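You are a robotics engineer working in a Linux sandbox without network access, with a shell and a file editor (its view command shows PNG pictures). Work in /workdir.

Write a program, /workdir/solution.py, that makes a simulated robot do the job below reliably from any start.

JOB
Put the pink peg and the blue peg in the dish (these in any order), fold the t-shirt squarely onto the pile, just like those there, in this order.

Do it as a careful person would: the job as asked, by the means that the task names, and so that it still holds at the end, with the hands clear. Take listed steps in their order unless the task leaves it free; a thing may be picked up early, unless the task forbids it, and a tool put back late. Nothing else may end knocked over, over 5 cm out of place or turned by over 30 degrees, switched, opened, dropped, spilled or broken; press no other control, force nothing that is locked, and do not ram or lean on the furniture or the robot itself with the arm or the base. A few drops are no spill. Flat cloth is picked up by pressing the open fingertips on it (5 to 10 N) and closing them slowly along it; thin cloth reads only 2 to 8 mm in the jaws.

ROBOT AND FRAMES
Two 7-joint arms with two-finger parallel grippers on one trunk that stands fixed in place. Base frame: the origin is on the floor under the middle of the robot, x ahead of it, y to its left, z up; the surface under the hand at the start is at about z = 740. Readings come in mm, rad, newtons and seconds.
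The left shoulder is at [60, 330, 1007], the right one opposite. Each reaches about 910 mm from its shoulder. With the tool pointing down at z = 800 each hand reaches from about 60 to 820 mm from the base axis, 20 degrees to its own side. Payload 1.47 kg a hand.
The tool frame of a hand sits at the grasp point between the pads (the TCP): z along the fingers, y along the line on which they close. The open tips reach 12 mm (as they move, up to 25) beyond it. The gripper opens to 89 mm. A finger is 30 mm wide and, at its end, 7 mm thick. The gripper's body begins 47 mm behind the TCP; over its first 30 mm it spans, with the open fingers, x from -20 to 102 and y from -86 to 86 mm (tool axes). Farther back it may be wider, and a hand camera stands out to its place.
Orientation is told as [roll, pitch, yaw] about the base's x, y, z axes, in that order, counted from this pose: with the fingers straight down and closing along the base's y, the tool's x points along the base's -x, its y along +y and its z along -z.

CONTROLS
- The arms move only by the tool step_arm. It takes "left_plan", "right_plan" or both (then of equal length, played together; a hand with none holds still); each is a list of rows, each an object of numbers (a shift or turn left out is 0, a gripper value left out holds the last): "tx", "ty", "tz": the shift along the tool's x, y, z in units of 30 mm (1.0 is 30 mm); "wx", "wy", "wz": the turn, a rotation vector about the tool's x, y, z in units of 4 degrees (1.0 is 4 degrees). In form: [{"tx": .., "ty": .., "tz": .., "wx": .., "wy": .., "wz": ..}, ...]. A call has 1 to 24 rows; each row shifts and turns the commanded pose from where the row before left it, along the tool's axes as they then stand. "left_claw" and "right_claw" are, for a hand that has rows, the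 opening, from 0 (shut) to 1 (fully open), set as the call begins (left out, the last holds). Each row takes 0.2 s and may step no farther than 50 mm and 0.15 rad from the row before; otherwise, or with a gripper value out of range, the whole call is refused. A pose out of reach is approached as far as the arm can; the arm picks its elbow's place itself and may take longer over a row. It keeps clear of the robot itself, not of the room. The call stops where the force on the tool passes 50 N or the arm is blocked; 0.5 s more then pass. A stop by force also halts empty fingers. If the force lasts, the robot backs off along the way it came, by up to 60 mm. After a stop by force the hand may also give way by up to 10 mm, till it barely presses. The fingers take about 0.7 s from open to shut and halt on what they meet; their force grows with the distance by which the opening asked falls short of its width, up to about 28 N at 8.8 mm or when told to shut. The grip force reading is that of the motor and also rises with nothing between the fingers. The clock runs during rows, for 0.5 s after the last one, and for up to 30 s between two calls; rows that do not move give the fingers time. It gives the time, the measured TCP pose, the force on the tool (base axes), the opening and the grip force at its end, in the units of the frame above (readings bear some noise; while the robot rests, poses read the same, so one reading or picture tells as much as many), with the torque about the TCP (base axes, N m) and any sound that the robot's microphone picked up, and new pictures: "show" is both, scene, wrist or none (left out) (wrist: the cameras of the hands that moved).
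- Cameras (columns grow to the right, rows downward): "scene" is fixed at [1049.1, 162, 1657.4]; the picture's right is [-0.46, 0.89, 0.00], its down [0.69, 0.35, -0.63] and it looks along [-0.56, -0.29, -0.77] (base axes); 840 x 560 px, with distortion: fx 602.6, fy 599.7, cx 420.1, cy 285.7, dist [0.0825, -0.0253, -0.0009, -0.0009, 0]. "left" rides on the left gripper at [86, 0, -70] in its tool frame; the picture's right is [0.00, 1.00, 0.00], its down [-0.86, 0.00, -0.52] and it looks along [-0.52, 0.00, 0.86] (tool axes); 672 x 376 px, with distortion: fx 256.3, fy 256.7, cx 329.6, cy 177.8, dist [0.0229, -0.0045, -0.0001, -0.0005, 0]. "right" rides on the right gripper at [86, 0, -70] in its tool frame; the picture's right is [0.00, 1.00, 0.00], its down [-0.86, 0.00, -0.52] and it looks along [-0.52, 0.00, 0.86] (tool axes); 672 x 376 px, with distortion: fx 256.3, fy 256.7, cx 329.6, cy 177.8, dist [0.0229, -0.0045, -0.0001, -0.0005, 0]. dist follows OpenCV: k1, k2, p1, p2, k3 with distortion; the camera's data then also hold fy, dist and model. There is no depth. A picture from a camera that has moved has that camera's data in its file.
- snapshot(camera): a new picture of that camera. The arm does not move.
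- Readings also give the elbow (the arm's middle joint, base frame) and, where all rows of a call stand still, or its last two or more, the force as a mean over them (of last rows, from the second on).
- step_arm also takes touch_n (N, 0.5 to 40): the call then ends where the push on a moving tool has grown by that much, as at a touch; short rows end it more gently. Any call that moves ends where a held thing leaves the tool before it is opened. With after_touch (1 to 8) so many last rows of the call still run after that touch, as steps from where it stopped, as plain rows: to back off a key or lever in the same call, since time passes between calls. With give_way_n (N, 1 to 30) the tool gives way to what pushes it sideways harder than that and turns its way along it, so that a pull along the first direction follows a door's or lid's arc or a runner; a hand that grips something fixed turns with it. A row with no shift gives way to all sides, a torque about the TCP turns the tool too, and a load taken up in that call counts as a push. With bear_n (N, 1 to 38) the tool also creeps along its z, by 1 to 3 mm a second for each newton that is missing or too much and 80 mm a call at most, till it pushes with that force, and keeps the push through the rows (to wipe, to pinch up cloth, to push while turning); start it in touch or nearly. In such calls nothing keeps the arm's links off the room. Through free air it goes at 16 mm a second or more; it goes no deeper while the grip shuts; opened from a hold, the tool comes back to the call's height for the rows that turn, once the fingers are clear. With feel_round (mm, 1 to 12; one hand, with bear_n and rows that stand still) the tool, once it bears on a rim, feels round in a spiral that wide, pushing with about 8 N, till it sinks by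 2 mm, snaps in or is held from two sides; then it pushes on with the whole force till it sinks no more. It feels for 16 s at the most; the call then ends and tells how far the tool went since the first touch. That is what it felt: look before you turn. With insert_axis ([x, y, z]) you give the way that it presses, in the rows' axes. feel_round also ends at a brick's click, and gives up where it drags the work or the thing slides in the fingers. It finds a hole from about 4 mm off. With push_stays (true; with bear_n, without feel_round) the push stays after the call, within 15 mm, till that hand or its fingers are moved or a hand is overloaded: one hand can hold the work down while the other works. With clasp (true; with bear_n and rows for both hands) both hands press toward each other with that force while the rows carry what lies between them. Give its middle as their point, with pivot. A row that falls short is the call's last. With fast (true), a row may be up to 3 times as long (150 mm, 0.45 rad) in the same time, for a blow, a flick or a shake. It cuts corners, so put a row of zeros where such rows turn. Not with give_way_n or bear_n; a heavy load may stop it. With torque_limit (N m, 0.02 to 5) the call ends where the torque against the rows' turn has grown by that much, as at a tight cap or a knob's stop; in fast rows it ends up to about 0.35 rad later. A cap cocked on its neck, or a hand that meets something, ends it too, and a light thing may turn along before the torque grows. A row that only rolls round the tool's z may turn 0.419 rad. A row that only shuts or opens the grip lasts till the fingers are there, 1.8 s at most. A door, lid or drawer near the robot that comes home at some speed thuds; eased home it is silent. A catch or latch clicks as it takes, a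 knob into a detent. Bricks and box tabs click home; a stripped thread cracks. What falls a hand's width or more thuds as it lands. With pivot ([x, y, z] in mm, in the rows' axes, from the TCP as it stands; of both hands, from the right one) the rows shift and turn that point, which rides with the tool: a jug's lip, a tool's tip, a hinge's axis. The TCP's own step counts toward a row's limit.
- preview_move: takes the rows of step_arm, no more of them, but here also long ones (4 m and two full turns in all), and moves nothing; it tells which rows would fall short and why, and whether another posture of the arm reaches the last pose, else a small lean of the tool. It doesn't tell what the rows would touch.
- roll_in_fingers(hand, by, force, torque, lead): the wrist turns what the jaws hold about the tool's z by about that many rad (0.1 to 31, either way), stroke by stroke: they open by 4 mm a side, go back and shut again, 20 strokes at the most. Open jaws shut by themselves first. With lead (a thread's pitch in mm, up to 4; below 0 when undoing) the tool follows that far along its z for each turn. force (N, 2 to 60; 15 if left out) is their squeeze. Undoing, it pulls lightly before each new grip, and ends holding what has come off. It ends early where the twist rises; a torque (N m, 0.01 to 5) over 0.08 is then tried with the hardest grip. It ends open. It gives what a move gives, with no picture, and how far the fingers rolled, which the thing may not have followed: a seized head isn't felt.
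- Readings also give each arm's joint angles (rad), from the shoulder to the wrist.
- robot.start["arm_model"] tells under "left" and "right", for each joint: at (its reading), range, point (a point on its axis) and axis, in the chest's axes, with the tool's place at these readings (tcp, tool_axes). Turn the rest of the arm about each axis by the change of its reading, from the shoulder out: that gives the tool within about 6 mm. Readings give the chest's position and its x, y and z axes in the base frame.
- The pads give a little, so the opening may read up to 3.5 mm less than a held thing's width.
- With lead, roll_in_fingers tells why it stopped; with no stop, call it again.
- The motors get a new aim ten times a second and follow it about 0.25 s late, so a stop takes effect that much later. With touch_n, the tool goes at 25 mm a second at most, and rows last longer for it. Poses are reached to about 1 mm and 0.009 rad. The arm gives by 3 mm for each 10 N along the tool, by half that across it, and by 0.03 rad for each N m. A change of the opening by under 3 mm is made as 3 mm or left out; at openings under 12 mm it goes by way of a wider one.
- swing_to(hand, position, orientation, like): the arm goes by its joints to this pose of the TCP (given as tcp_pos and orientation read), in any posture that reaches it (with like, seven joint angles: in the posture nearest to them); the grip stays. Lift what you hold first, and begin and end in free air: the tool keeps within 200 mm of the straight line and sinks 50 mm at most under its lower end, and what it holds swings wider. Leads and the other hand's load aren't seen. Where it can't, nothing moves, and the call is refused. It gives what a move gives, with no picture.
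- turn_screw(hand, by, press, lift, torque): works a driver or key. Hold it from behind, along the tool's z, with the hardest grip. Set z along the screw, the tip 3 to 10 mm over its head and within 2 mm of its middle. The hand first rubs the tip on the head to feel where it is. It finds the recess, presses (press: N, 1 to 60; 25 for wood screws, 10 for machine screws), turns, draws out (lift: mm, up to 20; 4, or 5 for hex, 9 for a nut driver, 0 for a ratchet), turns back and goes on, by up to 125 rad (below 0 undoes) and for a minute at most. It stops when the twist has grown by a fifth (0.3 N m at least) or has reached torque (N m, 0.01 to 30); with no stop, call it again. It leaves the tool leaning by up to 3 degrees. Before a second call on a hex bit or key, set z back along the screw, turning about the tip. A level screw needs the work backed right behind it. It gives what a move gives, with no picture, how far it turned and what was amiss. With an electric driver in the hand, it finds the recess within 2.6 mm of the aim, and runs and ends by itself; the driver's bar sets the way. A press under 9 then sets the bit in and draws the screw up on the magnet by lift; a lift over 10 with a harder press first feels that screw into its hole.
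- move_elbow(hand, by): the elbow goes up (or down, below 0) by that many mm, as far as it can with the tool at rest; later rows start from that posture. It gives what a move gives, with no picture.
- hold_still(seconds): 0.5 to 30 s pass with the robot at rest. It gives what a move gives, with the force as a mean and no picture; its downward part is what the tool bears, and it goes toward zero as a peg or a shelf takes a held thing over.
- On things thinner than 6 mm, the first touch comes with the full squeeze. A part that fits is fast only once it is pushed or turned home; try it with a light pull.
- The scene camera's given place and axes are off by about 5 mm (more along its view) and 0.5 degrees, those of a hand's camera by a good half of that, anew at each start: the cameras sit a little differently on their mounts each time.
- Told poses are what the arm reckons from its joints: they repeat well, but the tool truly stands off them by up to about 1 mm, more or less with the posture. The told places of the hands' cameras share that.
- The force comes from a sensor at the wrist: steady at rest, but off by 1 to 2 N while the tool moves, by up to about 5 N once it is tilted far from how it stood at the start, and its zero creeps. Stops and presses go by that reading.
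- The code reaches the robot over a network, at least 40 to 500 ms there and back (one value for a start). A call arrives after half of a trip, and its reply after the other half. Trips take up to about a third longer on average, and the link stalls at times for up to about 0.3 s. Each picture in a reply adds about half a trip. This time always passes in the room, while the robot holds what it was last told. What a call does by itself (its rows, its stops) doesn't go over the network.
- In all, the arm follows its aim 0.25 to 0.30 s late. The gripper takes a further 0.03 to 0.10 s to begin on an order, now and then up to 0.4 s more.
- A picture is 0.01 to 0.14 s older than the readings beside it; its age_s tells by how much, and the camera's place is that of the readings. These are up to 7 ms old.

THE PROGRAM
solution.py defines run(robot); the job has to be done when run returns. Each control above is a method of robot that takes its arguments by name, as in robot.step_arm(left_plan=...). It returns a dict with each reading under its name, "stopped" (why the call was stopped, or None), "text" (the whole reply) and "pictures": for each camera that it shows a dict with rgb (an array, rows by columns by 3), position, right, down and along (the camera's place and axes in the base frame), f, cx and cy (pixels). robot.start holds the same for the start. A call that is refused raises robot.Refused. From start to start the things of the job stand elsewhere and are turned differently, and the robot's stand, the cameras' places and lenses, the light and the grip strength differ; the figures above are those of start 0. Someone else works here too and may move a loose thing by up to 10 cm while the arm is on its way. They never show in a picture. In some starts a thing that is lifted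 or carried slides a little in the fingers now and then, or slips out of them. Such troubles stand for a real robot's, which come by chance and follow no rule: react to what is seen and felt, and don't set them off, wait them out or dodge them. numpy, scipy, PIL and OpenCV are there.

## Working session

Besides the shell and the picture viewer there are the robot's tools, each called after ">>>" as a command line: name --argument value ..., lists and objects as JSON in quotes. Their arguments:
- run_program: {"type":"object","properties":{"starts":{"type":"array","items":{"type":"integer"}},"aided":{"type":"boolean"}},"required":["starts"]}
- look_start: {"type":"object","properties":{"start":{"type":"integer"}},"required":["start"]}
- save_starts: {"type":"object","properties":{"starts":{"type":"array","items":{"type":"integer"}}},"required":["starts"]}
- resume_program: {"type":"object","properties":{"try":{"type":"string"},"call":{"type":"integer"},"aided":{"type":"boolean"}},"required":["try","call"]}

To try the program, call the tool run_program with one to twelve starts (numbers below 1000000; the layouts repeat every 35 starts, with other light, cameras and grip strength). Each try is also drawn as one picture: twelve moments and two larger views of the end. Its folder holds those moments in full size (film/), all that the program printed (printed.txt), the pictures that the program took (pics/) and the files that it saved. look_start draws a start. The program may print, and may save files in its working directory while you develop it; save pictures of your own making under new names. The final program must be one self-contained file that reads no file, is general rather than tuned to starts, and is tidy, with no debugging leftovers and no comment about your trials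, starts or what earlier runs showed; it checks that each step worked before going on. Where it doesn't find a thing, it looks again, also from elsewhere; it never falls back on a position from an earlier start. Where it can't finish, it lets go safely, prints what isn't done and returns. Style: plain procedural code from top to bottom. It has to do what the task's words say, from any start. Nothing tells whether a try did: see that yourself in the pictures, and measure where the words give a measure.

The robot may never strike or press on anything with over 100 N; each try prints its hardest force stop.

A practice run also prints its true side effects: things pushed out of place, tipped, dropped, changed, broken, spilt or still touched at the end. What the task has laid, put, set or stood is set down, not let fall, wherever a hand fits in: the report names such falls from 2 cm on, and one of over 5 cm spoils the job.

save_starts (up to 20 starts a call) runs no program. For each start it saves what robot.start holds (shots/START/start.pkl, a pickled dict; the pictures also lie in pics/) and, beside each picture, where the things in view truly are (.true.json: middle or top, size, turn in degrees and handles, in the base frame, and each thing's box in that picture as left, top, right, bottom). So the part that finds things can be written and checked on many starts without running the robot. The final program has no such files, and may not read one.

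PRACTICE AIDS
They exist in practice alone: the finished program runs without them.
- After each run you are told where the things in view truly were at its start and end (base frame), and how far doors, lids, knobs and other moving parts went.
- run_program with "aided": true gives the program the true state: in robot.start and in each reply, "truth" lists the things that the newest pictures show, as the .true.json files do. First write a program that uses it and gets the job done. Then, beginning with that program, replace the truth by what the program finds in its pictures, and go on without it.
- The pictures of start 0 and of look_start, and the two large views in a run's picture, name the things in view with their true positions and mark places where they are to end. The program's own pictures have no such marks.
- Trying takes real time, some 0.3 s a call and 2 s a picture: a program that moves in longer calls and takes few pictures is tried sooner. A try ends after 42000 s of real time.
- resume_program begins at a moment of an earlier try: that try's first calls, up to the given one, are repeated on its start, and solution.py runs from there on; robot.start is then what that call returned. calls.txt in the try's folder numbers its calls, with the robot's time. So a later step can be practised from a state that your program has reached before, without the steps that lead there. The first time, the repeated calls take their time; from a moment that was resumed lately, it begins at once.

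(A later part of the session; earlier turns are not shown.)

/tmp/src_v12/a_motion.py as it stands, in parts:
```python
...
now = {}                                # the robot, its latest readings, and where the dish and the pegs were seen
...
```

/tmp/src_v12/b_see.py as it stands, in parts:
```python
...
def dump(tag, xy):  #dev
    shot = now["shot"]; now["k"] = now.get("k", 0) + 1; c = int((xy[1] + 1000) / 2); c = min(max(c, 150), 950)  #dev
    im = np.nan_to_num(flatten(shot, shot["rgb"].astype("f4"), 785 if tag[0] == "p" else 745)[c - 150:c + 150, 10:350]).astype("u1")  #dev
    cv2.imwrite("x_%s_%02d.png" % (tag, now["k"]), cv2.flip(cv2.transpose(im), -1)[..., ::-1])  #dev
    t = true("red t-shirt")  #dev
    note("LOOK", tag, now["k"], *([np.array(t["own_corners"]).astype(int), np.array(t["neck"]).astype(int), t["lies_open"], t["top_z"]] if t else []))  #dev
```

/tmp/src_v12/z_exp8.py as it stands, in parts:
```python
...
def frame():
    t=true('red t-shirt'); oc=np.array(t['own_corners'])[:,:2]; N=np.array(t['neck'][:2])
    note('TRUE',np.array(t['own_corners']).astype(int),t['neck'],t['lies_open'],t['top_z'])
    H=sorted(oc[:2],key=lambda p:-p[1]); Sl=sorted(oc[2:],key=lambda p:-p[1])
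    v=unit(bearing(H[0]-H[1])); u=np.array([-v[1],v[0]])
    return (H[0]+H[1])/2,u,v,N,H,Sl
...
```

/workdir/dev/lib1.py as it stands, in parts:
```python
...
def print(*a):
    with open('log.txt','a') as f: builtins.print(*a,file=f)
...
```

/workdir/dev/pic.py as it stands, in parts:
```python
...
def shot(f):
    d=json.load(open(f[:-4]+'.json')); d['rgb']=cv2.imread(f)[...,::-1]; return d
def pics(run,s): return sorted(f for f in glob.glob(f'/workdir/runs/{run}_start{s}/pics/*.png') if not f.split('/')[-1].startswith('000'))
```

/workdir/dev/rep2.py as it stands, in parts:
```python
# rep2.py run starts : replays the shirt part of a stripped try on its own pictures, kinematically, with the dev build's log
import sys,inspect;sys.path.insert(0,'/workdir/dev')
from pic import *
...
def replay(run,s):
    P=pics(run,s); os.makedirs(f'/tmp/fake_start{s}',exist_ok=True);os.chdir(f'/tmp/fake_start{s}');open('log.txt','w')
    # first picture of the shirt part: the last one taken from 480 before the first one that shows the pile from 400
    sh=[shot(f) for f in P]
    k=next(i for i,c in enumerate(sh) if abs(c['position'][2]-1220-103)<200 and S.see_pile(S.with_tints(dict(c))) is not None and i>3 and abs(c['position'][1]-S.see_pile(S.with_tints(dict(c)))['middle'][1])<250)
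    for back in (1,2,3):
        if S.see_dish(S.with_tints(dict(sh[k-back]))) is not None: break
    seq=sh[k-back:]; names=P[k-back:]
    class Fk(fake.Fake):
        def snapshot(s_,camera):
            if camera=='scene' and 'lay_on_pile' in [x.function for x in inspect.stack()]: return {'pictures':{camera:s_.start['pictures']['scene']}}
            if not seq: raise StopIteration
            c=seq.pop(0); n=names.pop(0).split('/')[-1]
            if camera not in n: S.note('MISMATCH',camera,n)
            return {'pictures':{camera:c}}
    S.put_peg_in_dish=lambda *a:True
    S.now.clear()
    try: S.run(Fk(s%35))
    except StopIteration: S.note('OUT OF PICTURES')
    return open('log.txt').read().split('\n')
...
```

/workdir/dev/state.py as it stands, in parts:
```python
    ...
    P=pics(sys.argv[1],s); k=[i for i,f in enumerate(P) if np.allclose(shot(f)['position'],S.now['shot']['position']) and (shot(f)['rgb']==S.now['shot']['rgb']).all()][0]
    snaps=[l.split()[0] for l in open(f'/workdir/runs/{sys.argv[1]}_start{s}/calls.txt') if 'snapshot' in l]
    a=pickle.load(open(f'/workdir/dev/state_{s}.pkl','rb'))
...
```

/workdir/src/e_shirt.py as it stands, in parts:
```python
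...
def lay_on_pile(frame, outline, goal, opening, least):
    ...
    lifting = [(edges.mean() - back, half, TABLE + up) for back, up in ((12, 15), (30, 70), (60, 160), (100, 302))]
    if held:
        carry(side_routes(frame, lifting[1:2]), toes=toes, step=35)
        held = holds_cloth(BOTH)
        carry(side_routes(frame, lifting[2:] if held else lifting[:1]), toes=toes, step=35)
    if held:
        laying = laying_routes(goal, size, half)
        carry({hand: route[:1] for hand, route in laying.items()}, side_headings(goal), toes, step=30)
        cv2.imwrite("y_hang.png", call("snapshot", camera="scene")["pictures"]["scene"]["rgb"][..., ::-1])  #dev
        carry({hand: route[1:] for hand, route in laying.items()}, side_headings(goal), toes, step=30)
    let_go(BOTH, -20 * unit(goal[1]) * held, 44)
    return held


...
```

View /workdir/viz/b.jpg

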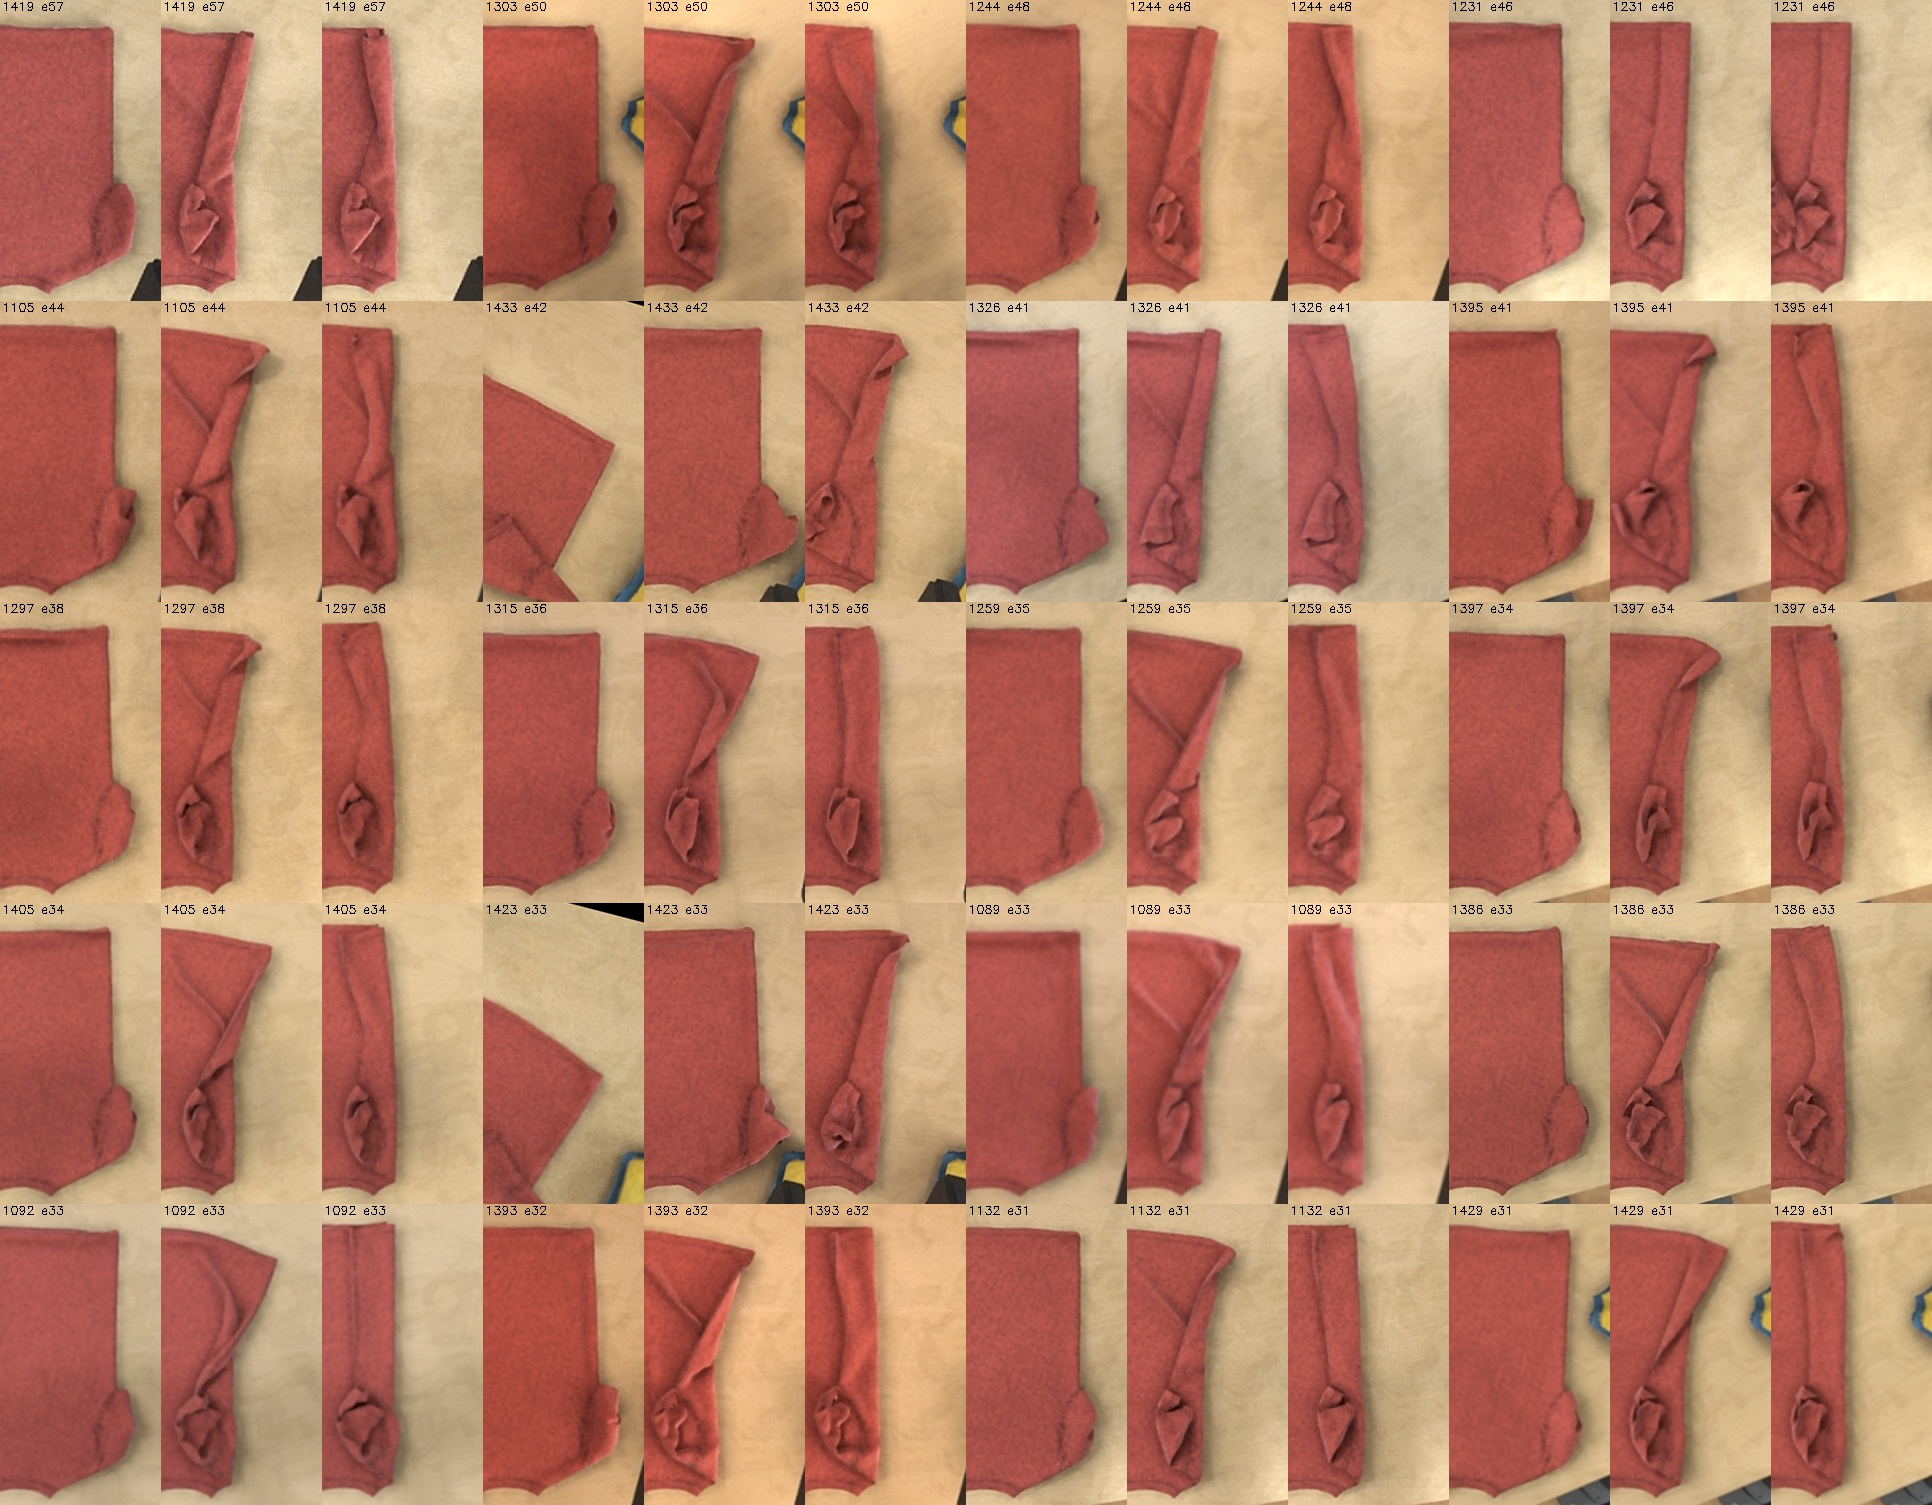

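View /workdir/viz/a.jpg

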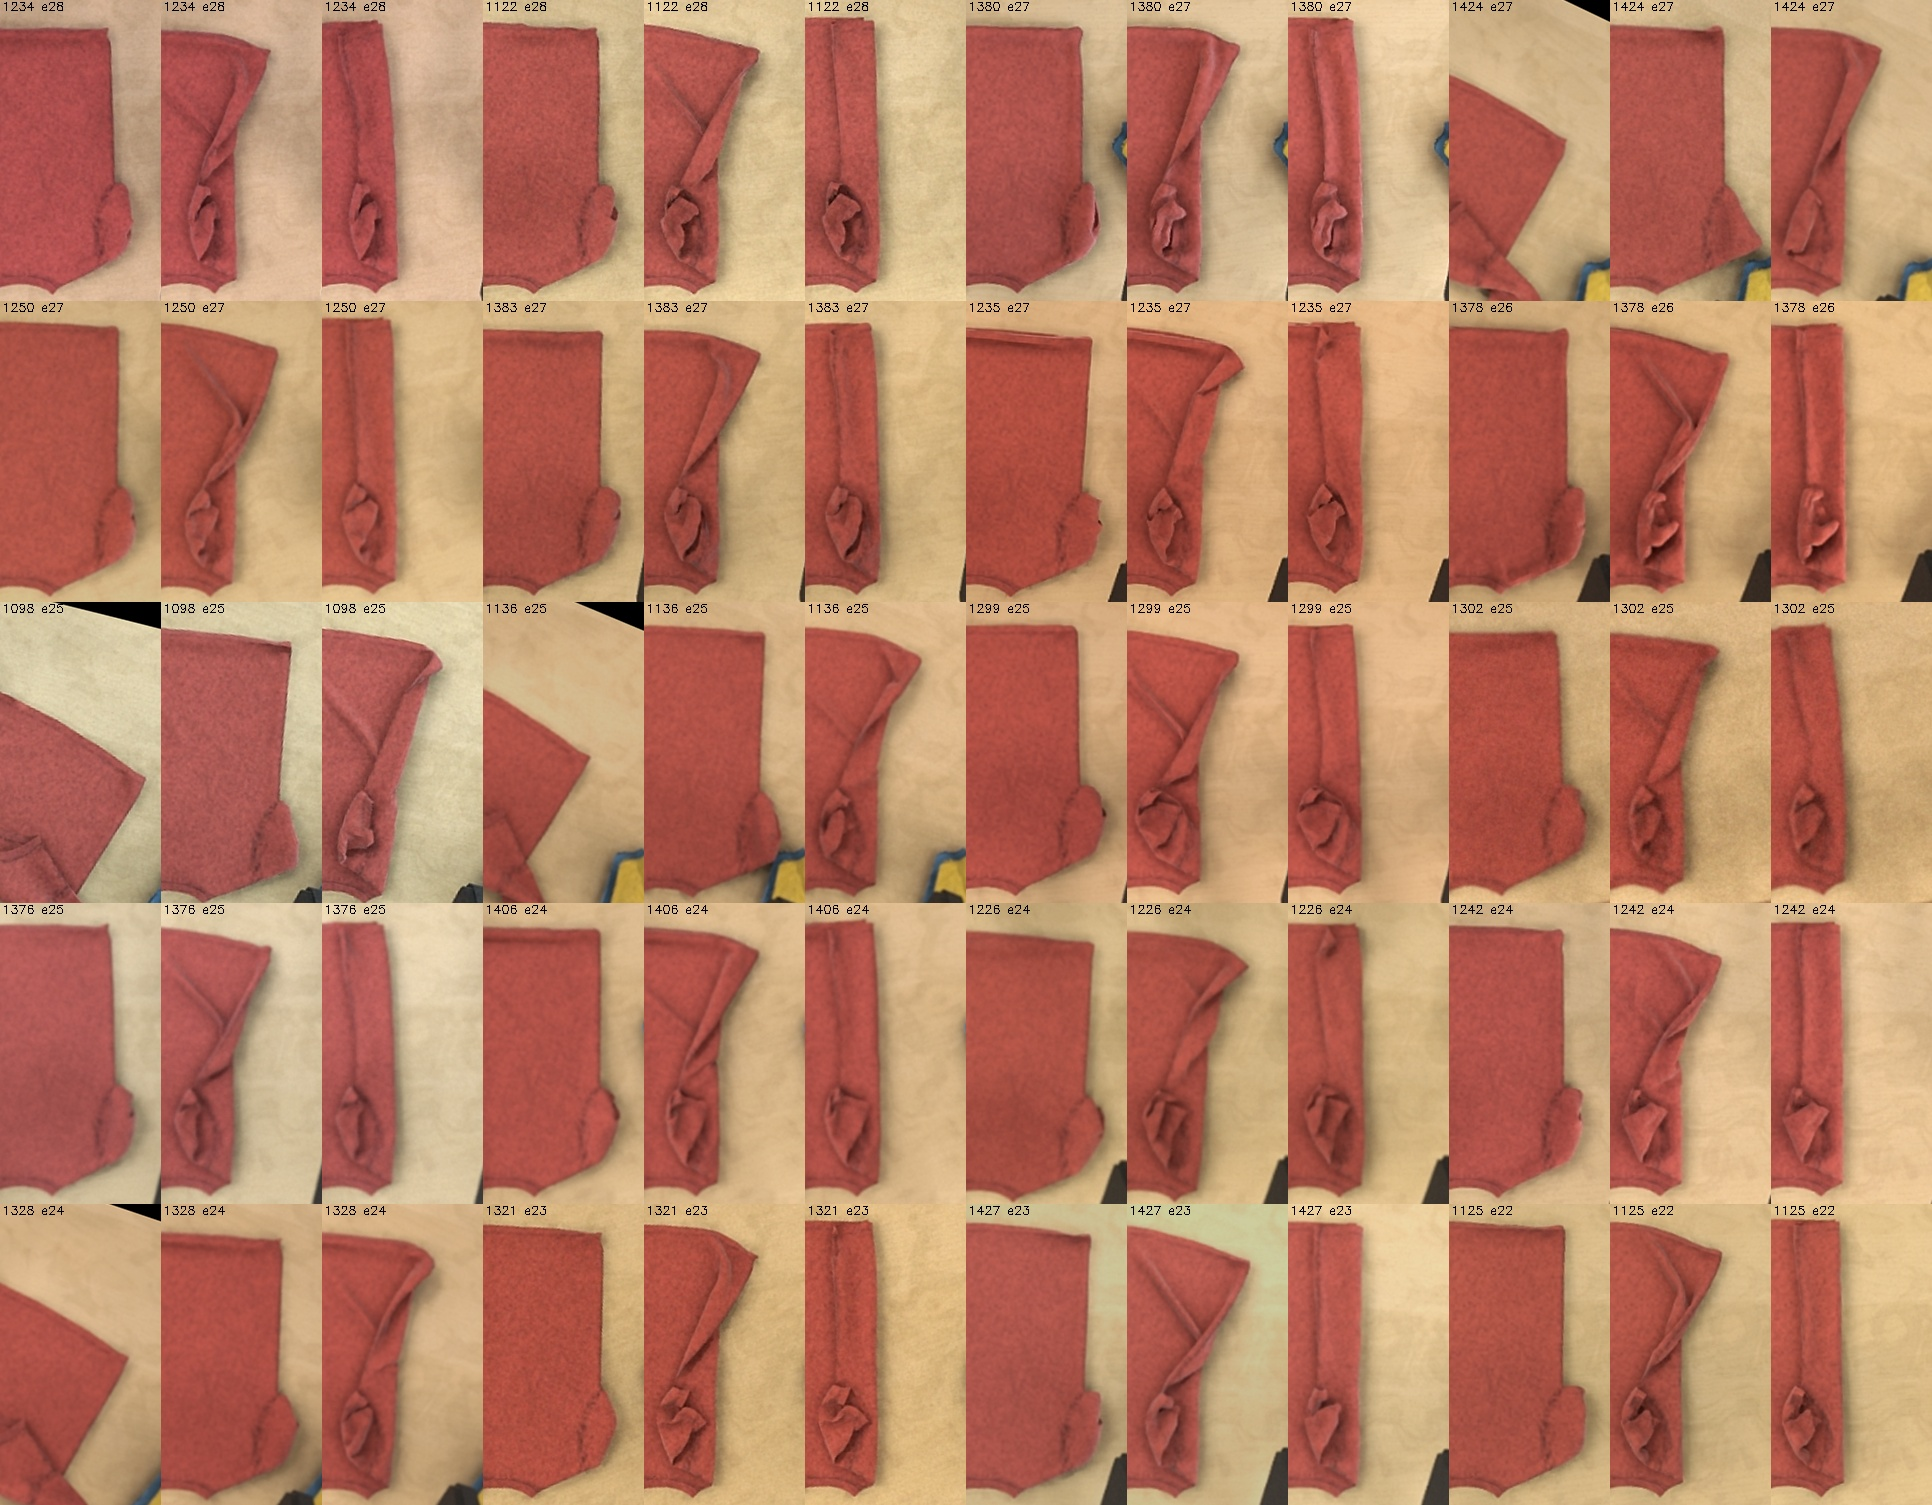

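```bash
cd /workdir && grep -n "def fold_side" -A42 runs/015_start422/solution.py | cut -c1-200; python - <<'PY'
import glob,cv2,numpy as np
rows=[]
for s in (422,436,440,446,453,495,567):
    d=f'runs/015_start{s}'
    fs=sorted(glob.glob(d+'/x_side*')+glob.glob(d+'/x_flat*')+glob.glob(d+'/x_fold*')[:1]+sorted(glob.glob(d+'/x_pile*'))[:1],key=lambda f:f[-6:-4])
    ims=[]
    for f in fs[:8]:
        im=cv2.imread(f)[40:330,35:265].copy(); cv2.putText(im,f'{s} '+f.split('x_')[-1][:-4],(2,10),0,.4,(0,0,0),1); ims.append(im)
    ims+=[ims[0]*0]*(8-len(ims)); rows.append(np.hstack(ims))
cv2.imwrite('viz/b.jpg',np.vstack(rows))
PY
```

```text
869:def fold_side(frame, outline, side, things):
870-    """Folds a side onto the back, the hem's corner and then the sleeve. Gives the new frame and outline, or None."""
871-    collar, hem = ends_of(frame, outline)
872-    by_sleeve, by_hem = np.arange(collar + 80, collar + 165, 4), np.arange(hem - 90, hem - 8, 4)
873-    stations, misses = np.linspace(-30, 180, 15), 0
874-    tip = side_grip(frame, outline, side, by_sleeve, 8, things)
875-    for _ in range(5):
876-        inset, opening = (8, 24) if misses == 0 else (12, 36)
877-        sleeve_out, hem_out = side_edge(frame, outline, side, by_sleeve).max() > 125, side_edge(frame, outline, side, by_hem).max() > 117
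878-        if V() == 0 and side_edge(frame, outline, side, by_hem[-8:]).max() > 117:
879-            grip = side_grip(frame, outline, side, by_hem[-7:], inset, things)
880-            done = fold_in(frame, side, grip, (hem - 24, 2 * 79 - grip[1]), opening, 11)
881-            now["tag"] = "side" + "rl"[side > 0] + "2"  #dev
882-        elif sleeve_out:
883-            grip = side_grip(frame, outline, side, by_sleeve, inset, things)
884-            goal = (tip[0], 2 * (CREASE + 8 - 3 * side) - max(grip[1], tip[1]) + opening / 2) if V() == 0 else (
885-                grip[0] + 25, 2 * (CREASE + 8 - 3 * side) - grip[1] + opening / 2)
886-            done = fold_in(frame, side, grip, goal, opening, 20, CREASE)
887-            now["tag"] = "side" + "rl"[side > 0] + "32"[V()]  #dev
888-        elif hem_out:
889-            grip = side_grip(frame, outline, side, by_hem, inset + 4, things)
890-            goal = hem - 22, 2 * (HEM_CREASE - 6 * side) - grip[1] + opening / 2
891-            done = fold_in(frame, side, grip, goal, opening + 10, 11)
892-            now["tag"] = "side" + "rl"[side > 0] + "3"  #dev
893-        else:
894-            return frame, outline
895-        misses = 0 if done else misses + 1
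896-        before, outline = outline, find_shirt(frame[0])
897-        if outline is None:
898-            break
899-        moved = side_edge(frame, outline, -side, stations) - side_edge(frame, before, -side, stations)
900-        frame = shifted(frame, stations, -side * moved)
901-        note("SIDE", side, now["tag"][-1], done, grip, frame[0], frame[1], *[side_edge(frame, outline, s, np.linspace(-180, 180, 7)).astype(int) for s in (1, -1)], true("red t-shirt").get("top_z")
902-    return None
903-
904-
905-def turn_hem_over(frame, outline, inset):
906-    """Turns the hem's half of the strip over toward the collar, its middle onto the chest's middle line."""
907-    collar, hem = ends_of(frame, outline)
908-    right, left = np.median(spans(seen_from(frame, outline), 1, [hem - 15, hem - 25, hem - 35]), axis=0)
909-    half = np.clip((left - right) / 2 - 22, 58, 65)
910-    places = [(left + right) / 2 + side * half for side in (1, -1)]
911-    edges = spans(seen_from(frame, outline), 0, places)[:, 1] - inset
```

View /workdir/viz/b.jpg

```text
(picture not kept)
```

```bash
cd /workdir && cat > dev/state2.py <<'EOF'
# state2.py run n starts : saves the arguments of the n-th fold_in and names the call to resume from
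import sys,pickle;sys.path.insert(0,'/workdir/dev')
from rep2 import *
class Stop(Exception): pass
orig=S.fold_in; n=int(sys.argv[2])
for s in map(int,sys.argv[3:]):
    k=[0]
    def grab(*a):
        k[0]+=1
        if k[0]<n: return orig(*a)
        loc=inspect.stack()[1].frame.f_locals
        pickle.dump((a,loc['outline'],loc['things'],loc['collar'],loc['hem'],S.now['mat']),open(f'/workdir/dev/side_{s}.pkl','wb')); print(a,loc['collar'],loc['hem']); raise Stop
    S.fold_in=grab
    try: replay(sys.argv[1],s)
    except Stop: pass
    P=pics(sys.argv[1],s); j=[i for i,f in enumerate(P) if np.allclose(shot(f)['position'],S.now['shot']['position']) and (shot(f)['rgb']==S.now['shot']['rgb']).all()][0]
    snaps=[l for l in open(f'/workdir/runs/{sys.argv[1]}_start{s}/calls.txt') if 'snapshot' in l]
    print(s,P[j].split('/')[-1],len(P),len(snaps),'call',snaps[j])
EOF
python dev/state2.py 061 2 1433 1419 1423; sed -n 150,212p src/e_shirt.py | grep -v '#dev' | head -5
```

```text
((array([495.07502345,  81.56015708]), np.float64(15.969820228816262)), -1, array([175.64512945, 127.98093538]), (np.float64(195.64512944922294), 17.0), 24, 11) -213.84421150545856 213.64512944922294
1433 140_left.png 31 31 call 114 181.4 s snapshot

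((array([ 494.23629548, -172.4011637 ]), np.float64(9.784284113117215)), -1, array([193.56069769, 119.81266879]), (np.float64(197.56069768711592), np.float64(32.18733120561086)), 24, 11) -216.32116163534764 215.56069768711592
1419 141_right.png 36 36 call 113 217.4 s snapshot

((array([551.13586683,  -8.1647632 ]), np.float64(15.993112034605542)), -1, array([195.75674187, 138.31680954]), (np.float64(195.75674187173908), 17.0), 24, 11) -214.55096472948804 213.75674187173908
1423 159_right.png 37 37 call 131 202.9 s snapshot



def fold_in(frame, side, grip, goal, opening, rest, crease=None):
    """Pinches the shirt's side at `grip` (along, across) and turns it over onto `goal`.
```

```bash
cd /workdir && for d in runs/04[3-9]* runs/05* runs/060*; do echo "$d $(grep VARIANT $d/log.txt | cut -c9-200)"; grep RESULT $d/log.txt | cut -c1-190; done; for d in runs/02[1-6]* runs/02[89]* runs/030*; do echo $d; grep -E "^(VARIANT|BULGE)" $d/log.txt | cut -c1-150; done
```

```text
runs/043_start1376 see=1
RESULT [-113.0, -96.0] [121.0, 112.0] bulge 31.3 1 L [86, 84, 94, 98, 104, 108, 112, 106, 84, 80] R [90, 92, 92, 92, 92, 92, 94, 94, 96, 96]
runs/044_start1376 open=44
RESULT [-111.0, -98.0] [121.0, 104.0] bulge 23.1 1 L [86, 86, 92, 96, 100, 102, 104, 98, 86, 82] R [88, 90, 92, 92, 94, 94, 94, 96, 98, 96]
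runs/045_start1376 open=56
RESULT [-119.0, -92.0] [119.0, 94.0] bulge 11.9 1 L [90, 84, 88, 92, 94, 94, 94, 92, 86, 82] R [90, 92, 92, 90, 90, 88, 88, 88, 86, 86]
runs/046_start1376 tin=14
RESULT [-115.0, -94.0] [123.0, 100.0] bulge 18.9 1 L [88, 84, 90, 92, 94, 96, 100, 96, 86, 80] R [88, 90, 92, 90, 90, 90, 90, 94, 94, 92]
runs/047_start1376 open=66
RESULT [-135.0, -92.0] [95.0, 92.0] bulge 8.6 1 L [86, 84, 84, 88, 92, 92, 90, 86, 80, 62] R [92, 92, 88, 86, 86, 84, 82, 78, 72, 66]
runs/048_start1376 open=56,tin=12
RESULT [-119.0, -90.0] [115.0, 92.0] bulge 9.4 1 L [90, 84, 84, 90, 92, 92, 92, 90, 84, 80] R [90, 90, 90, 88, 88, 88, 88, 88, 86, 86]
runs/049_start1376 open=56,tin=12,step=45
RESULT [-121.0, -92.0] [117.0, 96.0] bulge 12.9 1 L [88, 84, 86, 90, 92, 94, 94, 90, 86, 82] R [92, 92, 90, 88, 88, 88, 90, 90, 90, 88]
runs/050_start1244 open=44
RESULT [-109.4, -109.9] [128.7, 104.4] bulge 23.3 -1 L [84, 90, 98, 100, 102, 103, 103, 103, 96, 85] R [94, 98, 99, 98, 97, 104, 109, 109, 90, 85]
runs/051_start1244 open=58,tin=10
RESULT [-124.2, -103.2] [122.0, 102.1] bulge 26.8 -1 L [86, 81, 80, 94, 100, 101, 101, 77, 75, 74] R [95, 93, 93, 94, 96, 102, 102, 95, 69, 65]
runs/052_start1244 open=51,tucks=3
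RESULT [-118, -101] [128, 106] bulge 25.3 1 L [84, 80, 87, 93, 98, 102, 105, 98, 81, 81] R [94, 96, 94, 95, 97, 101, 100, 86, 83, 79]
RESULT [-118, -101] [128, 92] bulge 16.3 -1 L [85, 80, 87, 92, 92, 90, 87, 85, 81, 80] R [94, 95, 93, 95, 96, 101, 100, 86, 83, 79]
RESULT [-119, -96] [127, 92] bulge 10.4 1 L [84, 80, 87, 92, 92, 90, 87, 85, 81, 80] R [94, 96, 94, 93, 95, 90, 86, 85, 82, 79]
runs/053_start1376 open=51
RESULT [-119, -92] [115, 96] bulge 22.4 1 L [88, 84, 86, 88, 90, 92, 96, 86, 74, 68] R [92, 92, 92, 90, 90, 88, 90, 90, 88, 86]
runs/054_start1376 wait=1.5,tucks=2
RESULT [-111, -98] [121, 104] bulge 23.7 1 L [88, 88, 92, 96, 100, 104, 104, 100, 86, 80] R [88, 90, 92, 92, 94, 94, 94, 96, 96, 96]
RESULT [-111, -98] [123, 92] bulge 11.4 1 L [88, 88, 88, 92, 92, 88, 84, 86, 78, 74] R [90, 90, 94, 92, 94, 94, 94, 98, 98, 98]
runs/055_start1376 wait=1.5,tucks=2,tuck="((line + bulge + 35, -10), (rim + 7, -10), (rim + 1, 6), (line - 10, 6))"
RESULT [-111, -94] [121, 102] bulge 19.5 1 L [86, 86, 90, 94, 98, 100, 102, 100, 88, 82] R [88, 90, 92, 92, 92, 92, 92, 94, 94, 94]
RESULT [-111, -96] [121, 94] bulge 11.9 1 L [88, 88, 90, 92, 94, 94, 90, 90, 84, 80] R [88, 90, 92, 92, 92, 92, 92, 94, 96, 94]
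runs/056_start1300 tucks=1
RESULT [-108, -97] [126, 108] bulge 15.8 1 L [94, 91, 95, 100, 103, 104, 106, 107, 96, 93] R [84, 85, 88, 88, 91, 92, 93, 97, 96, 93]
RESULT [-108, -97] [126, 103] bulge 12.3 1 L [94, 91, 97, 100, 99, 97, 98, 101, 102, 91] R [84, 85, 88, 90, 91, 92, 95, 97, 96, 93]
runs/057_start1300 tucks=2,tuck="((line + bulge + 35, -12), (rim + 7, -12), (rim + 1, 6), (line - 10, 6))"
RESULT [-109, -98] [126, 110] bulge 23.1 1 L [90, 87, 91, 98, 103, 107, 110, 109, 92, 91] R [84, 87, 88, 90, 93, 94, 95, 97, 98, 95]
RESULT [-107, -99] [128, 102] bulge 16.1 1 L [88, 87, 91, 94, 99, 99, 96, 99, 100, 87] R [84, 87, 88, 92, 93, 94, 95, 99, 98, 95]
RESULT [-107, -99] [128, 101] bulge 14.1 1 L [88, 87, 91, 94, 99, 99, 100, 97, 100, 87] R [84, 85, 88, 90, 93, 94, 95, 99, 98, 95]
runs/058_start1300 tucks=2,ahead=12,tuck="((line + bulge + 35, -12), (rim + 7, -12), (rim + 1, 6), (line - 14, 6))"
RESULT [-107, -97] [128, 108] bulge 17.7 1 L [92, 91, 95, 100, 105, 106, 106, 107, 92, 91] R [86, 87, 88, 90, 91, 94, 95, 97, 96, 93]
RESULT [-107, -97] [126, 102] bulge 11.3 1 L [92, 93, 95, 100, 101, 101, 98, 97, 96, 89] R [86, 87, 88, 90, 91, 94, 93, 97, 96, 93]
runs/059_start1300 tucks=2,ahead=12,slant=15,tuck="((line + bulge + 35, -12), (rim + 8, -12), (rim + 3, 5), (line - 14, 5))"
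RESULT [-108, -95] [128, 112] bulge 22.3 1 L [92, 91, 93, 100, 105, 109, 112, 109, 100, 93] R [84, 85, 88, 89, 89, 90, 91, 95, 94, 91]
RESULT [-107, -96] [126, 102] bulge 12.3 1 L [92, 91, 95, 98, 100, 101, 100, 95, 92, 87] R [84, 85, 88, 90, 89, 90, 93, 95, 94, 93]
runs/060_start1244 tucks=3,ahead=12,tuck="((line + bulge + 35, -12), (rim + 7, -12), (rim + 1, 6), (line - 14, 6))"
RESULT [-109, -115] [127, 106] bulge 28.1 -1 L [83, 89, 96, 99, 101, 101, 98, 106, 88, 85] R [92, 95, 96, 96, 94, 104, 112, 112, 90, 87]
RESULT [-109, -104] [125, 106] bulge 21.7 1 L [83, 89, 96, 99, 101, 101, 98, 106, 88, 85] R [92, 96, 95, 95, 93, 100, 103, 103, 84, 83]
RESULT [-109, -104] [125, 101] bulge 17.7 -1 L [83, 89, 96, 99, 101, 101, 99, 101, 86, 83] R [92, 96, 95, 96, 94, 100, 103, 103, 85, 83]
RESULT [-109, -101] [124, 102] bulge 17.1 1 L [83, 89, 96, 100, 102, 101, 99, 101, 86, 83] R [92, 96, 95, 95, 93, 98, 101, 99, 81, 82]
runs/021_start1105
runs/022_start1105
runs/023_start1105
runs/024_start1105
runs/025_start1105
BULGE 6.1 1 [524.5, -325.8] 8.3 -1 [394.8, -469.6]
BULGE 0.9 1 [471.3, -293.6] 6.3 -1 [390.3, -460.1]
runs/026_start1105
BULGE 1.5 1 [453.7, -284.9] 27.3 -1 [406.3, -454.9]
BULGE 2.2 1 [452.1, -284.1] 12.4 -1 [384.6, -444.3]
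BULGE 2.2 1 [452.1, -284.1] 10.6 -1 [413.2, -457.9]
runs/028_start1231
BULGE 21.7 1 [407.0, -19.6] 31.5 -1 [447.0, -189.5]
BULGE 21.0 1 [407.0, -18.3] 11.8 -1 [418.0, -192.8]
BULGE 15.9 1 [400.7, -31.5] 12.7 -1 [431.3, -205.3]
BULGE 15.6 1 [407.2, -43.6] 15.0 -1 [458.0, -217.3]
runs/029_start1231
BULGE 21.0 1 [404.5, -18.8] 32.2 -1 [446.9, -188.3]
BULGE 21.0 1 [404.6, -18.8] 9.3 -1 [402.7, -195.2]
BULGE 15.4 1 [397.4, -19.5] 9.7 -1 [401.6, -195.7]
BULGE 15.4 1 [399.9, -19.7] 9.0 -1 [407.6, -194.5]
BULGE 14.7 1 [395.6, -24.4] 9.7 -1 [419.5, -197.4]
BULGE 16.8 1 [398.1, -24.2] 9.7 -1 [423.0, -196.7]
runs/030_start1254
BULGE 25.5 1 [439.9, 107.8] 6.7 -1 [500.2, -49.4]
BULGE 12.7 1 [415.2, 91.5] 7.1 -1 [504.5, -46.5]
BULGE 8.9 1 [450.5, 110.3] 7.0 -1 [501.7, -48.0]
```

```bash
cd /workdir && cat src/z_half.py; for d in runs/034* runs/041* runs/042*; do echo $d; ls $d; cut -c1-250 $d/log.txt | tail -22; done
```

```text
def shots(tag, cams=("left", "right")):
    for c in cams:
        cv2.imwrite(f"y_{tag}_{c}.png", call("snapshot", camera=c)["pictures"][c]["rgb"][..., ::-1])

def variant():
    lines = open("/workdir/queue.txt").read().strip().split("\n")
    open("/workdir/queue.txt", "w").write("\n".join(lines[1:]))
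    note("VARIANT", lines[0])
    return eval("dict(%s)" % lines[0])

def dev_hook(robot):
    now["tag"] = "strip"
    v = variant()
    shot = with_tints(dict(list(robot.start["pictures"].values())[0])); now["shot"] = shot
    outline = see_shirt(shot)["outline"]
    frame = {1392: (np.array([486.3, 74.8]), 0.8), 1389: (np.array([522.2, -29.0]), 28.2)}[start_no()]
    collar, hem = ends_of(frame, outline)
    right, left = np.median(spans(seen_from(frame, outline), 1, [hem - 15, hem - 25, hem - 35]), axis=0)
    half = np.clip((left - right) / 2 - v.get("side", 22), 58, v.get("most", 65))
    places = [(left + right) / 2 + side * half for side in (1, -1)]
    edges = spans(seen_from(frame, outline), 0, places)[:, 1] - v.get("inset", 10)
    turns = v.get("turns", (0, 0))
    global pinch_pose
    pinch_pose = lambda hand, xy, heading, opening, toe: tips_at(hand, xy, TABLE, heading + turns[hand == "right"], opening, True, toe)
    toes = dict(zip(BOTH, v.get("toes", (0, 0))))
    if pinch({hand: (place_in(frame, edge, across), frame[1] + 90 * OUTWARD[hand])
              for hand, edge, across in zip(BOTH, edges, places)}, v.get("open", 44), thick=25, toes=toes):
        carry({hand: gable(hand, place_in(frame, 2 * (collar + FOLD_AT) - edge, OUTWARD[hand] * half), v.get("rest", 15))
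               for hand, edge in zip(BOTH, edges)}, side_headings(frame) if v.get("square") else None, toes=dict(zip(BOTH, v.get("land", (0, 0)))), step=35)
    shots("a")
    set_jaws(BOTH, v.get("release", 34))
    base = {hand: pose_of(hand) for hand in BOTH}
    for k, leg in enumerate(v["path"]):
        move({hand: [base[hand] + [*(-on * unit(frame[1]) + out * OUTWARD[hand] * unit(frame[1] + 90)), up, 0, 0, 0] for on, out, up in leg] for hand in BOTH}, step=v.get("step", 40))
        if k < len(v["path"]) - 1: shots("b%d" % k)
    now["tag"] = "fold"
    shot = look(place_in(frame, -80, 0))
    al, ac = np.meshgrid(np.arange(50, -250, -1.), np.arange(150, -150, -1.), indexing="ij")
    xy = frame[0] + al[..., None] * unit(frame[1]) + ac[..., None] * unit(frame[1] + 90)
    cells = ((xy - CORNER) / CELL).astype("f4")
    im = cv2.remap(np.nan_to_num(flatten(shot, shot["rgb"].astype("f4"), 755)), cells[..., 0], cells[..., 1], cv2.INTER_CUBIC)
    cv2.imwrite("z.png", np.clip(im, 0, 255).astype("u1")[..., ::-1])
    return True
runs/034_start1389
calls.txt
film
film.png
log.txt
pics
printed.txt
solution.py
x_fold_01.png
y_down_left.png
y_down_right.png
y_down_scene.png
y_pinched_left.png
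y_pinched_right.png
y_pinched_scene.png
y_up_left.png
y_up_right.png
y_up_scene.png
#6 step t=324.9 real=24 l [689, 132, 769, 118, 0, 0] F[0.4, 0.3, 1.8] w43.7 stopped in row 7 (left hand): the force on the tool changed by as much as was asked; the commanded p 
#7 step t=327.2 real=30 r [739, 4, 771, -102, 5, 24] F[1.3, 1.2, 0.8] w43.7 stopped in row 7 (right hand): the force on the tool changed by as much as was asked; the commanded  
#8 step t=328.4 real=14 l [689, 132, 768, 118, 0, 0] F[-0.4, 0.5, 3.8] w44.0 r [739, 4, 771, -102, 5, 24] F[1.4, 1.2, 2.5] w44.0  
#9 step t=330.0 real=22 l [689, 131, 769, 118, 0, 0] F[0.3, -1.2, 4.2] w3.7 r [738, 5, 771, -102, 5, 25] F[0.3, 2.3, 4.3] w3.3  
#10 snap t=330.0 real=8  PIC
#11 snap t=330.0 real=11  PIC
#12 snap t=330.0 real=12  PIC
#13 step t=335.3 real=53 l [545, 55, 931, 118, 0, 1] F[0.5, -0.5, 0.1] w3.7 r [604, -58, 925, -102, 0, 0] F[0.0, 0.6, -0.1] w3.3  
#14 snap t=335.3 real=7  PIC
#15 snap t=335.3 real=9  PIC
#16 snap t=335.3 real=8  PIC
#17 step t=340.4 real=53 l [330, -60, 779, 115, 0, 0] F[0.7, 0.3, 1.4] w3.7 r [397, -169, 781, -102, 0, 0] F[0.3, 0.5, 1.3] w3.3  
#18 snap t=340.4 real=9  PIC
#19 snap t=340.4 real=14  PIC
#20 snap t=340.4 real=14  PIC
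#21 step t=343.7 real=30 l [329, -60, 780, 115, 0, 0] F[0.1, 0.0, 0.6] w33.7 r [397, -169, 780, -102, 0, 0] F[0.1, 0.2, 0.1] w34.0  
#22 step t=345.8 real=34 l [306, -72, 899, 115, 0, 0] F[-0.1, -0.3, 0.7] w33.7 r [373, -181, 899, -102, 0, 0] F[0.3, 0.6, -0.2] w34.0  
#23 swin t=350.4 real=11  
#24 swin t=353.1 real=6  
#25 step t=354.7 real=3 r [393, -63, 1220, 0, 31, 0] F[0.1, 0.4, -0.5] w88.8  
#26 snap t=354.7 real=1  PIC
LOOK fold 1
runs/041_start1389
calls.txt
film
film.png
log.txt
pics
printed.txt
solution.py
y_a_left.png
y_a_right.png
y_b0_left.png
y_b0_right.png
z.png
VARIANT side=14,most=75,turns=(0,-40),path=[[(20,0,3),(26,0,44)],[(26,0,119)]]
#1 swin t=313.1 real=5  
#2 swin t=317.7 real=7  
#3 step t=319.9 real=8 l [681, 137, 788, 118, 0, 0] F[-0.1, -0.4, 0.1] w43.7 r [743, -4, 791, -102, 5, 27] F[1.8, 1.4, -0.6] w43.7  
#4 step t=322.1 real=25 l [680, 136, 768, 118, 0, 0] F[0.4, -0.1, 2.2] w43.7 stopped in row 7 (left hand): the force on the tool changed by as much as was asked; the commanded p 
#5 step t=324.5 real=30 r [743, -3, 771, -102, 6, 27] F[1.6, 1.4, 1.0] w43.7 stopped in row 7 (right hand): the force on the tool changed by as much as was asked; the commanded  
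#6 step t=325.7 real=17 l [680, 137, 768, 118, 0, 0] F[0.0, -0.3, 2.9] w44.0 r [743, -3, 770, -102, 6, 27] F[1.4, 1.3, 2.8] w44.0  
#7 step t=327.2 real=25 l [680, 136, 769, 118, 0, -1] F[-0.8, -1.7, 4.4] w3.7 r [743, -3, 770, -102, 5, 27] F[0.8, 1.9, 2.9] w1.9  
#8 step t=332.0 real=80 l [332, -49, 778, 116, 0, 0] F[1.0, 0.2, 2.5] w3.7 r [403, -177, 777, -102, 0, 0] F[0.8, 0.7, 2.0] w1.9  
#9 snap t=332.0 real=10  PIC
#10 snap t=332.0 real=13  PIC
#11 step t=334.7 real=31 l [331, -49, 777, 116, 0, 0] F[-0.2, -0.2, 1.0] w33.7 r [403, -177, 777, -102, 0, 0] F[-0.1, 0.3, 0.0] w34.0  
#12 step t=336.3 real=25 l [307, -61, 821, 116, 0, 0] F[0.0, 0.2, 0.0] w33.7 r [379, -190, 821, -102, 0, 0] F[0.2, 0.5, -0.6] w34.0  
#13 snap t=336.3 real=3  PIC
#14 snap t=336.3 real=2  PIC
#15 step t=338.9 real=2 l [308, -61, 895, 116, 0, 0] F[-0.1, 0.1, 0.5] w33.7 r [380, -188, 896, -102, 0, 0] F[0.0, -0.1, -0.5] w34.0  
#16 swin t=343.5 real=6  
#17 swin t=346.2 real=4  
#18 step t=348.0 real=3 r [386, -67, 1220, 0, 31, 0] F[0.0, 0.4, -0.7] w88.8  
#19 snap t=348.0 real=2  PIC
runs/042_start1389
calls.txt
film
film.png
log.txt
pics
printed.txt
solution.py
y_a_left.png
y_a_right.png
y_b0_left.png
y_b0_right.png
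z.png
VARIANT side=14,most=75,turns=(0,-40),square=1,path=[[(20,0,3),(26,0,44)],[(26,0,119)]]
#1 swin t=313.1 real=5  
#2 swin t=317.7 real=7  
#3 step t=319.7 real=6 l [681, 137, 789, 118, 0, 0] F[0.6, 0.1, 0.9] w43.7 r [743, -3, 790, -102, 6, 27] F[1.5, 1.4, -0.1] w43.7  
#4 step t=322.0 real=25 l [681, 138, 768, 118, 0, 0] F[0.0, 0.2, 1.9] w44.0 stopped in row 7 (left hand): the force on the tool changed by as much as was asked; the commanded p 
#5 step t=324.4 real=30 r [743, -4, 771, -102, 6, 27] F[1.7, 1.7, 1.8] w43.7 stopped in row 7 (right hand): the force on the tool changed by as much as was asked; the commanded  
#6 step t=325.5 real=14 l [681, 137, 768, 118, 0, 0] F[-0.4, 0.5, 3.7] w44.0 r [744, -4, 770, -102, 6, 27] F[0.9, 1.4, 3.9] w44.0  
#7 step t=327.1 real=22 l [681, 136, 769, 118, 0, 0] F[-0.7, -1.4, 4.6] w3.7 r [743, -3, 770, -102, 5, 27] F[1.1, 1.8, 3.3] w1.9  
#8 step t=332.9 real=91 l [330, -49, 777, 116, 0, 0] F[0.6, -0.3, 2.7] w3.7 r [402, -176, 778, -62, 0, 0] F[0.7, 0.4, 1.1] w1.9  
#9 snap t=332.9 real=10  PIC
#10 snap t=332.9 real=14  PIC
#11 step t=335.5 real=27 l [330, -49, 776, 116, 0, 0] F[-0.2, -0.3, 1.1] w33.7 r [402, -175, 778, -62, 0, 0] F[0.2, 0.2, 0.1] w34.0  
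#12 step t=337.2 real=27 l [307, -61, 821, 116, 0, 0] F[0.0, 0.0, 0.4] w33.7 r [380, -188, 822, -62, 0, 0] F[0.3, 0.2, -0.1] w34.0  
#13 snap t=337.2 real=1  PIC
#14 snap t=337.2 real=2  PIC
#15 step t=340.0 real=3 l [308, -62, 896, 116, 0, 0] F[-0.1, -0.2, 0.0] w33.7 r [379, -188, 897, -62, 0, 0] F[1.0, 0.2, 0.2] w34.0  
#16 swin t=345.4 real=8  
#17 swin t=348.1 real=5  
#18 step t=350.6 real=5 r [386, -66, 1220, 0, 31, 0] F[0.3, 0.3, -0.9] w88.8  
#19 snap t=350.6 real=1  PIC
```

```bash
cd /workdir && python - <<'PY'
import cv2,numpy as np
r=[]
for d in ('041','042'):
    p=f'runs/{d}_start1389/'
    r.append(np.hstack([cv2.resize(cv2.imread(p+'z.png'),(376,376)),cv2.imread(p+'y_a_left.png'),cv2.imread(p+'y_a_right.png')]))
p='runs/034_start1389/'
for t in ('pinched','up','down'):
    r.append(np.hstack([cv2.resize(cv2.imread(p+f'y_{t}_scene.png')[100:476,230:606],(376,376)),cv2.imread(p+f'y_{t}_left.png'),cv2.imread(p+f'y_{t}_right.png')]))
cv2.imwrite('viz/b.jpg',cv2.resize(np.vstack(r),None,fx=.85,fy=.85))
PY
```

```text
(no output)
```

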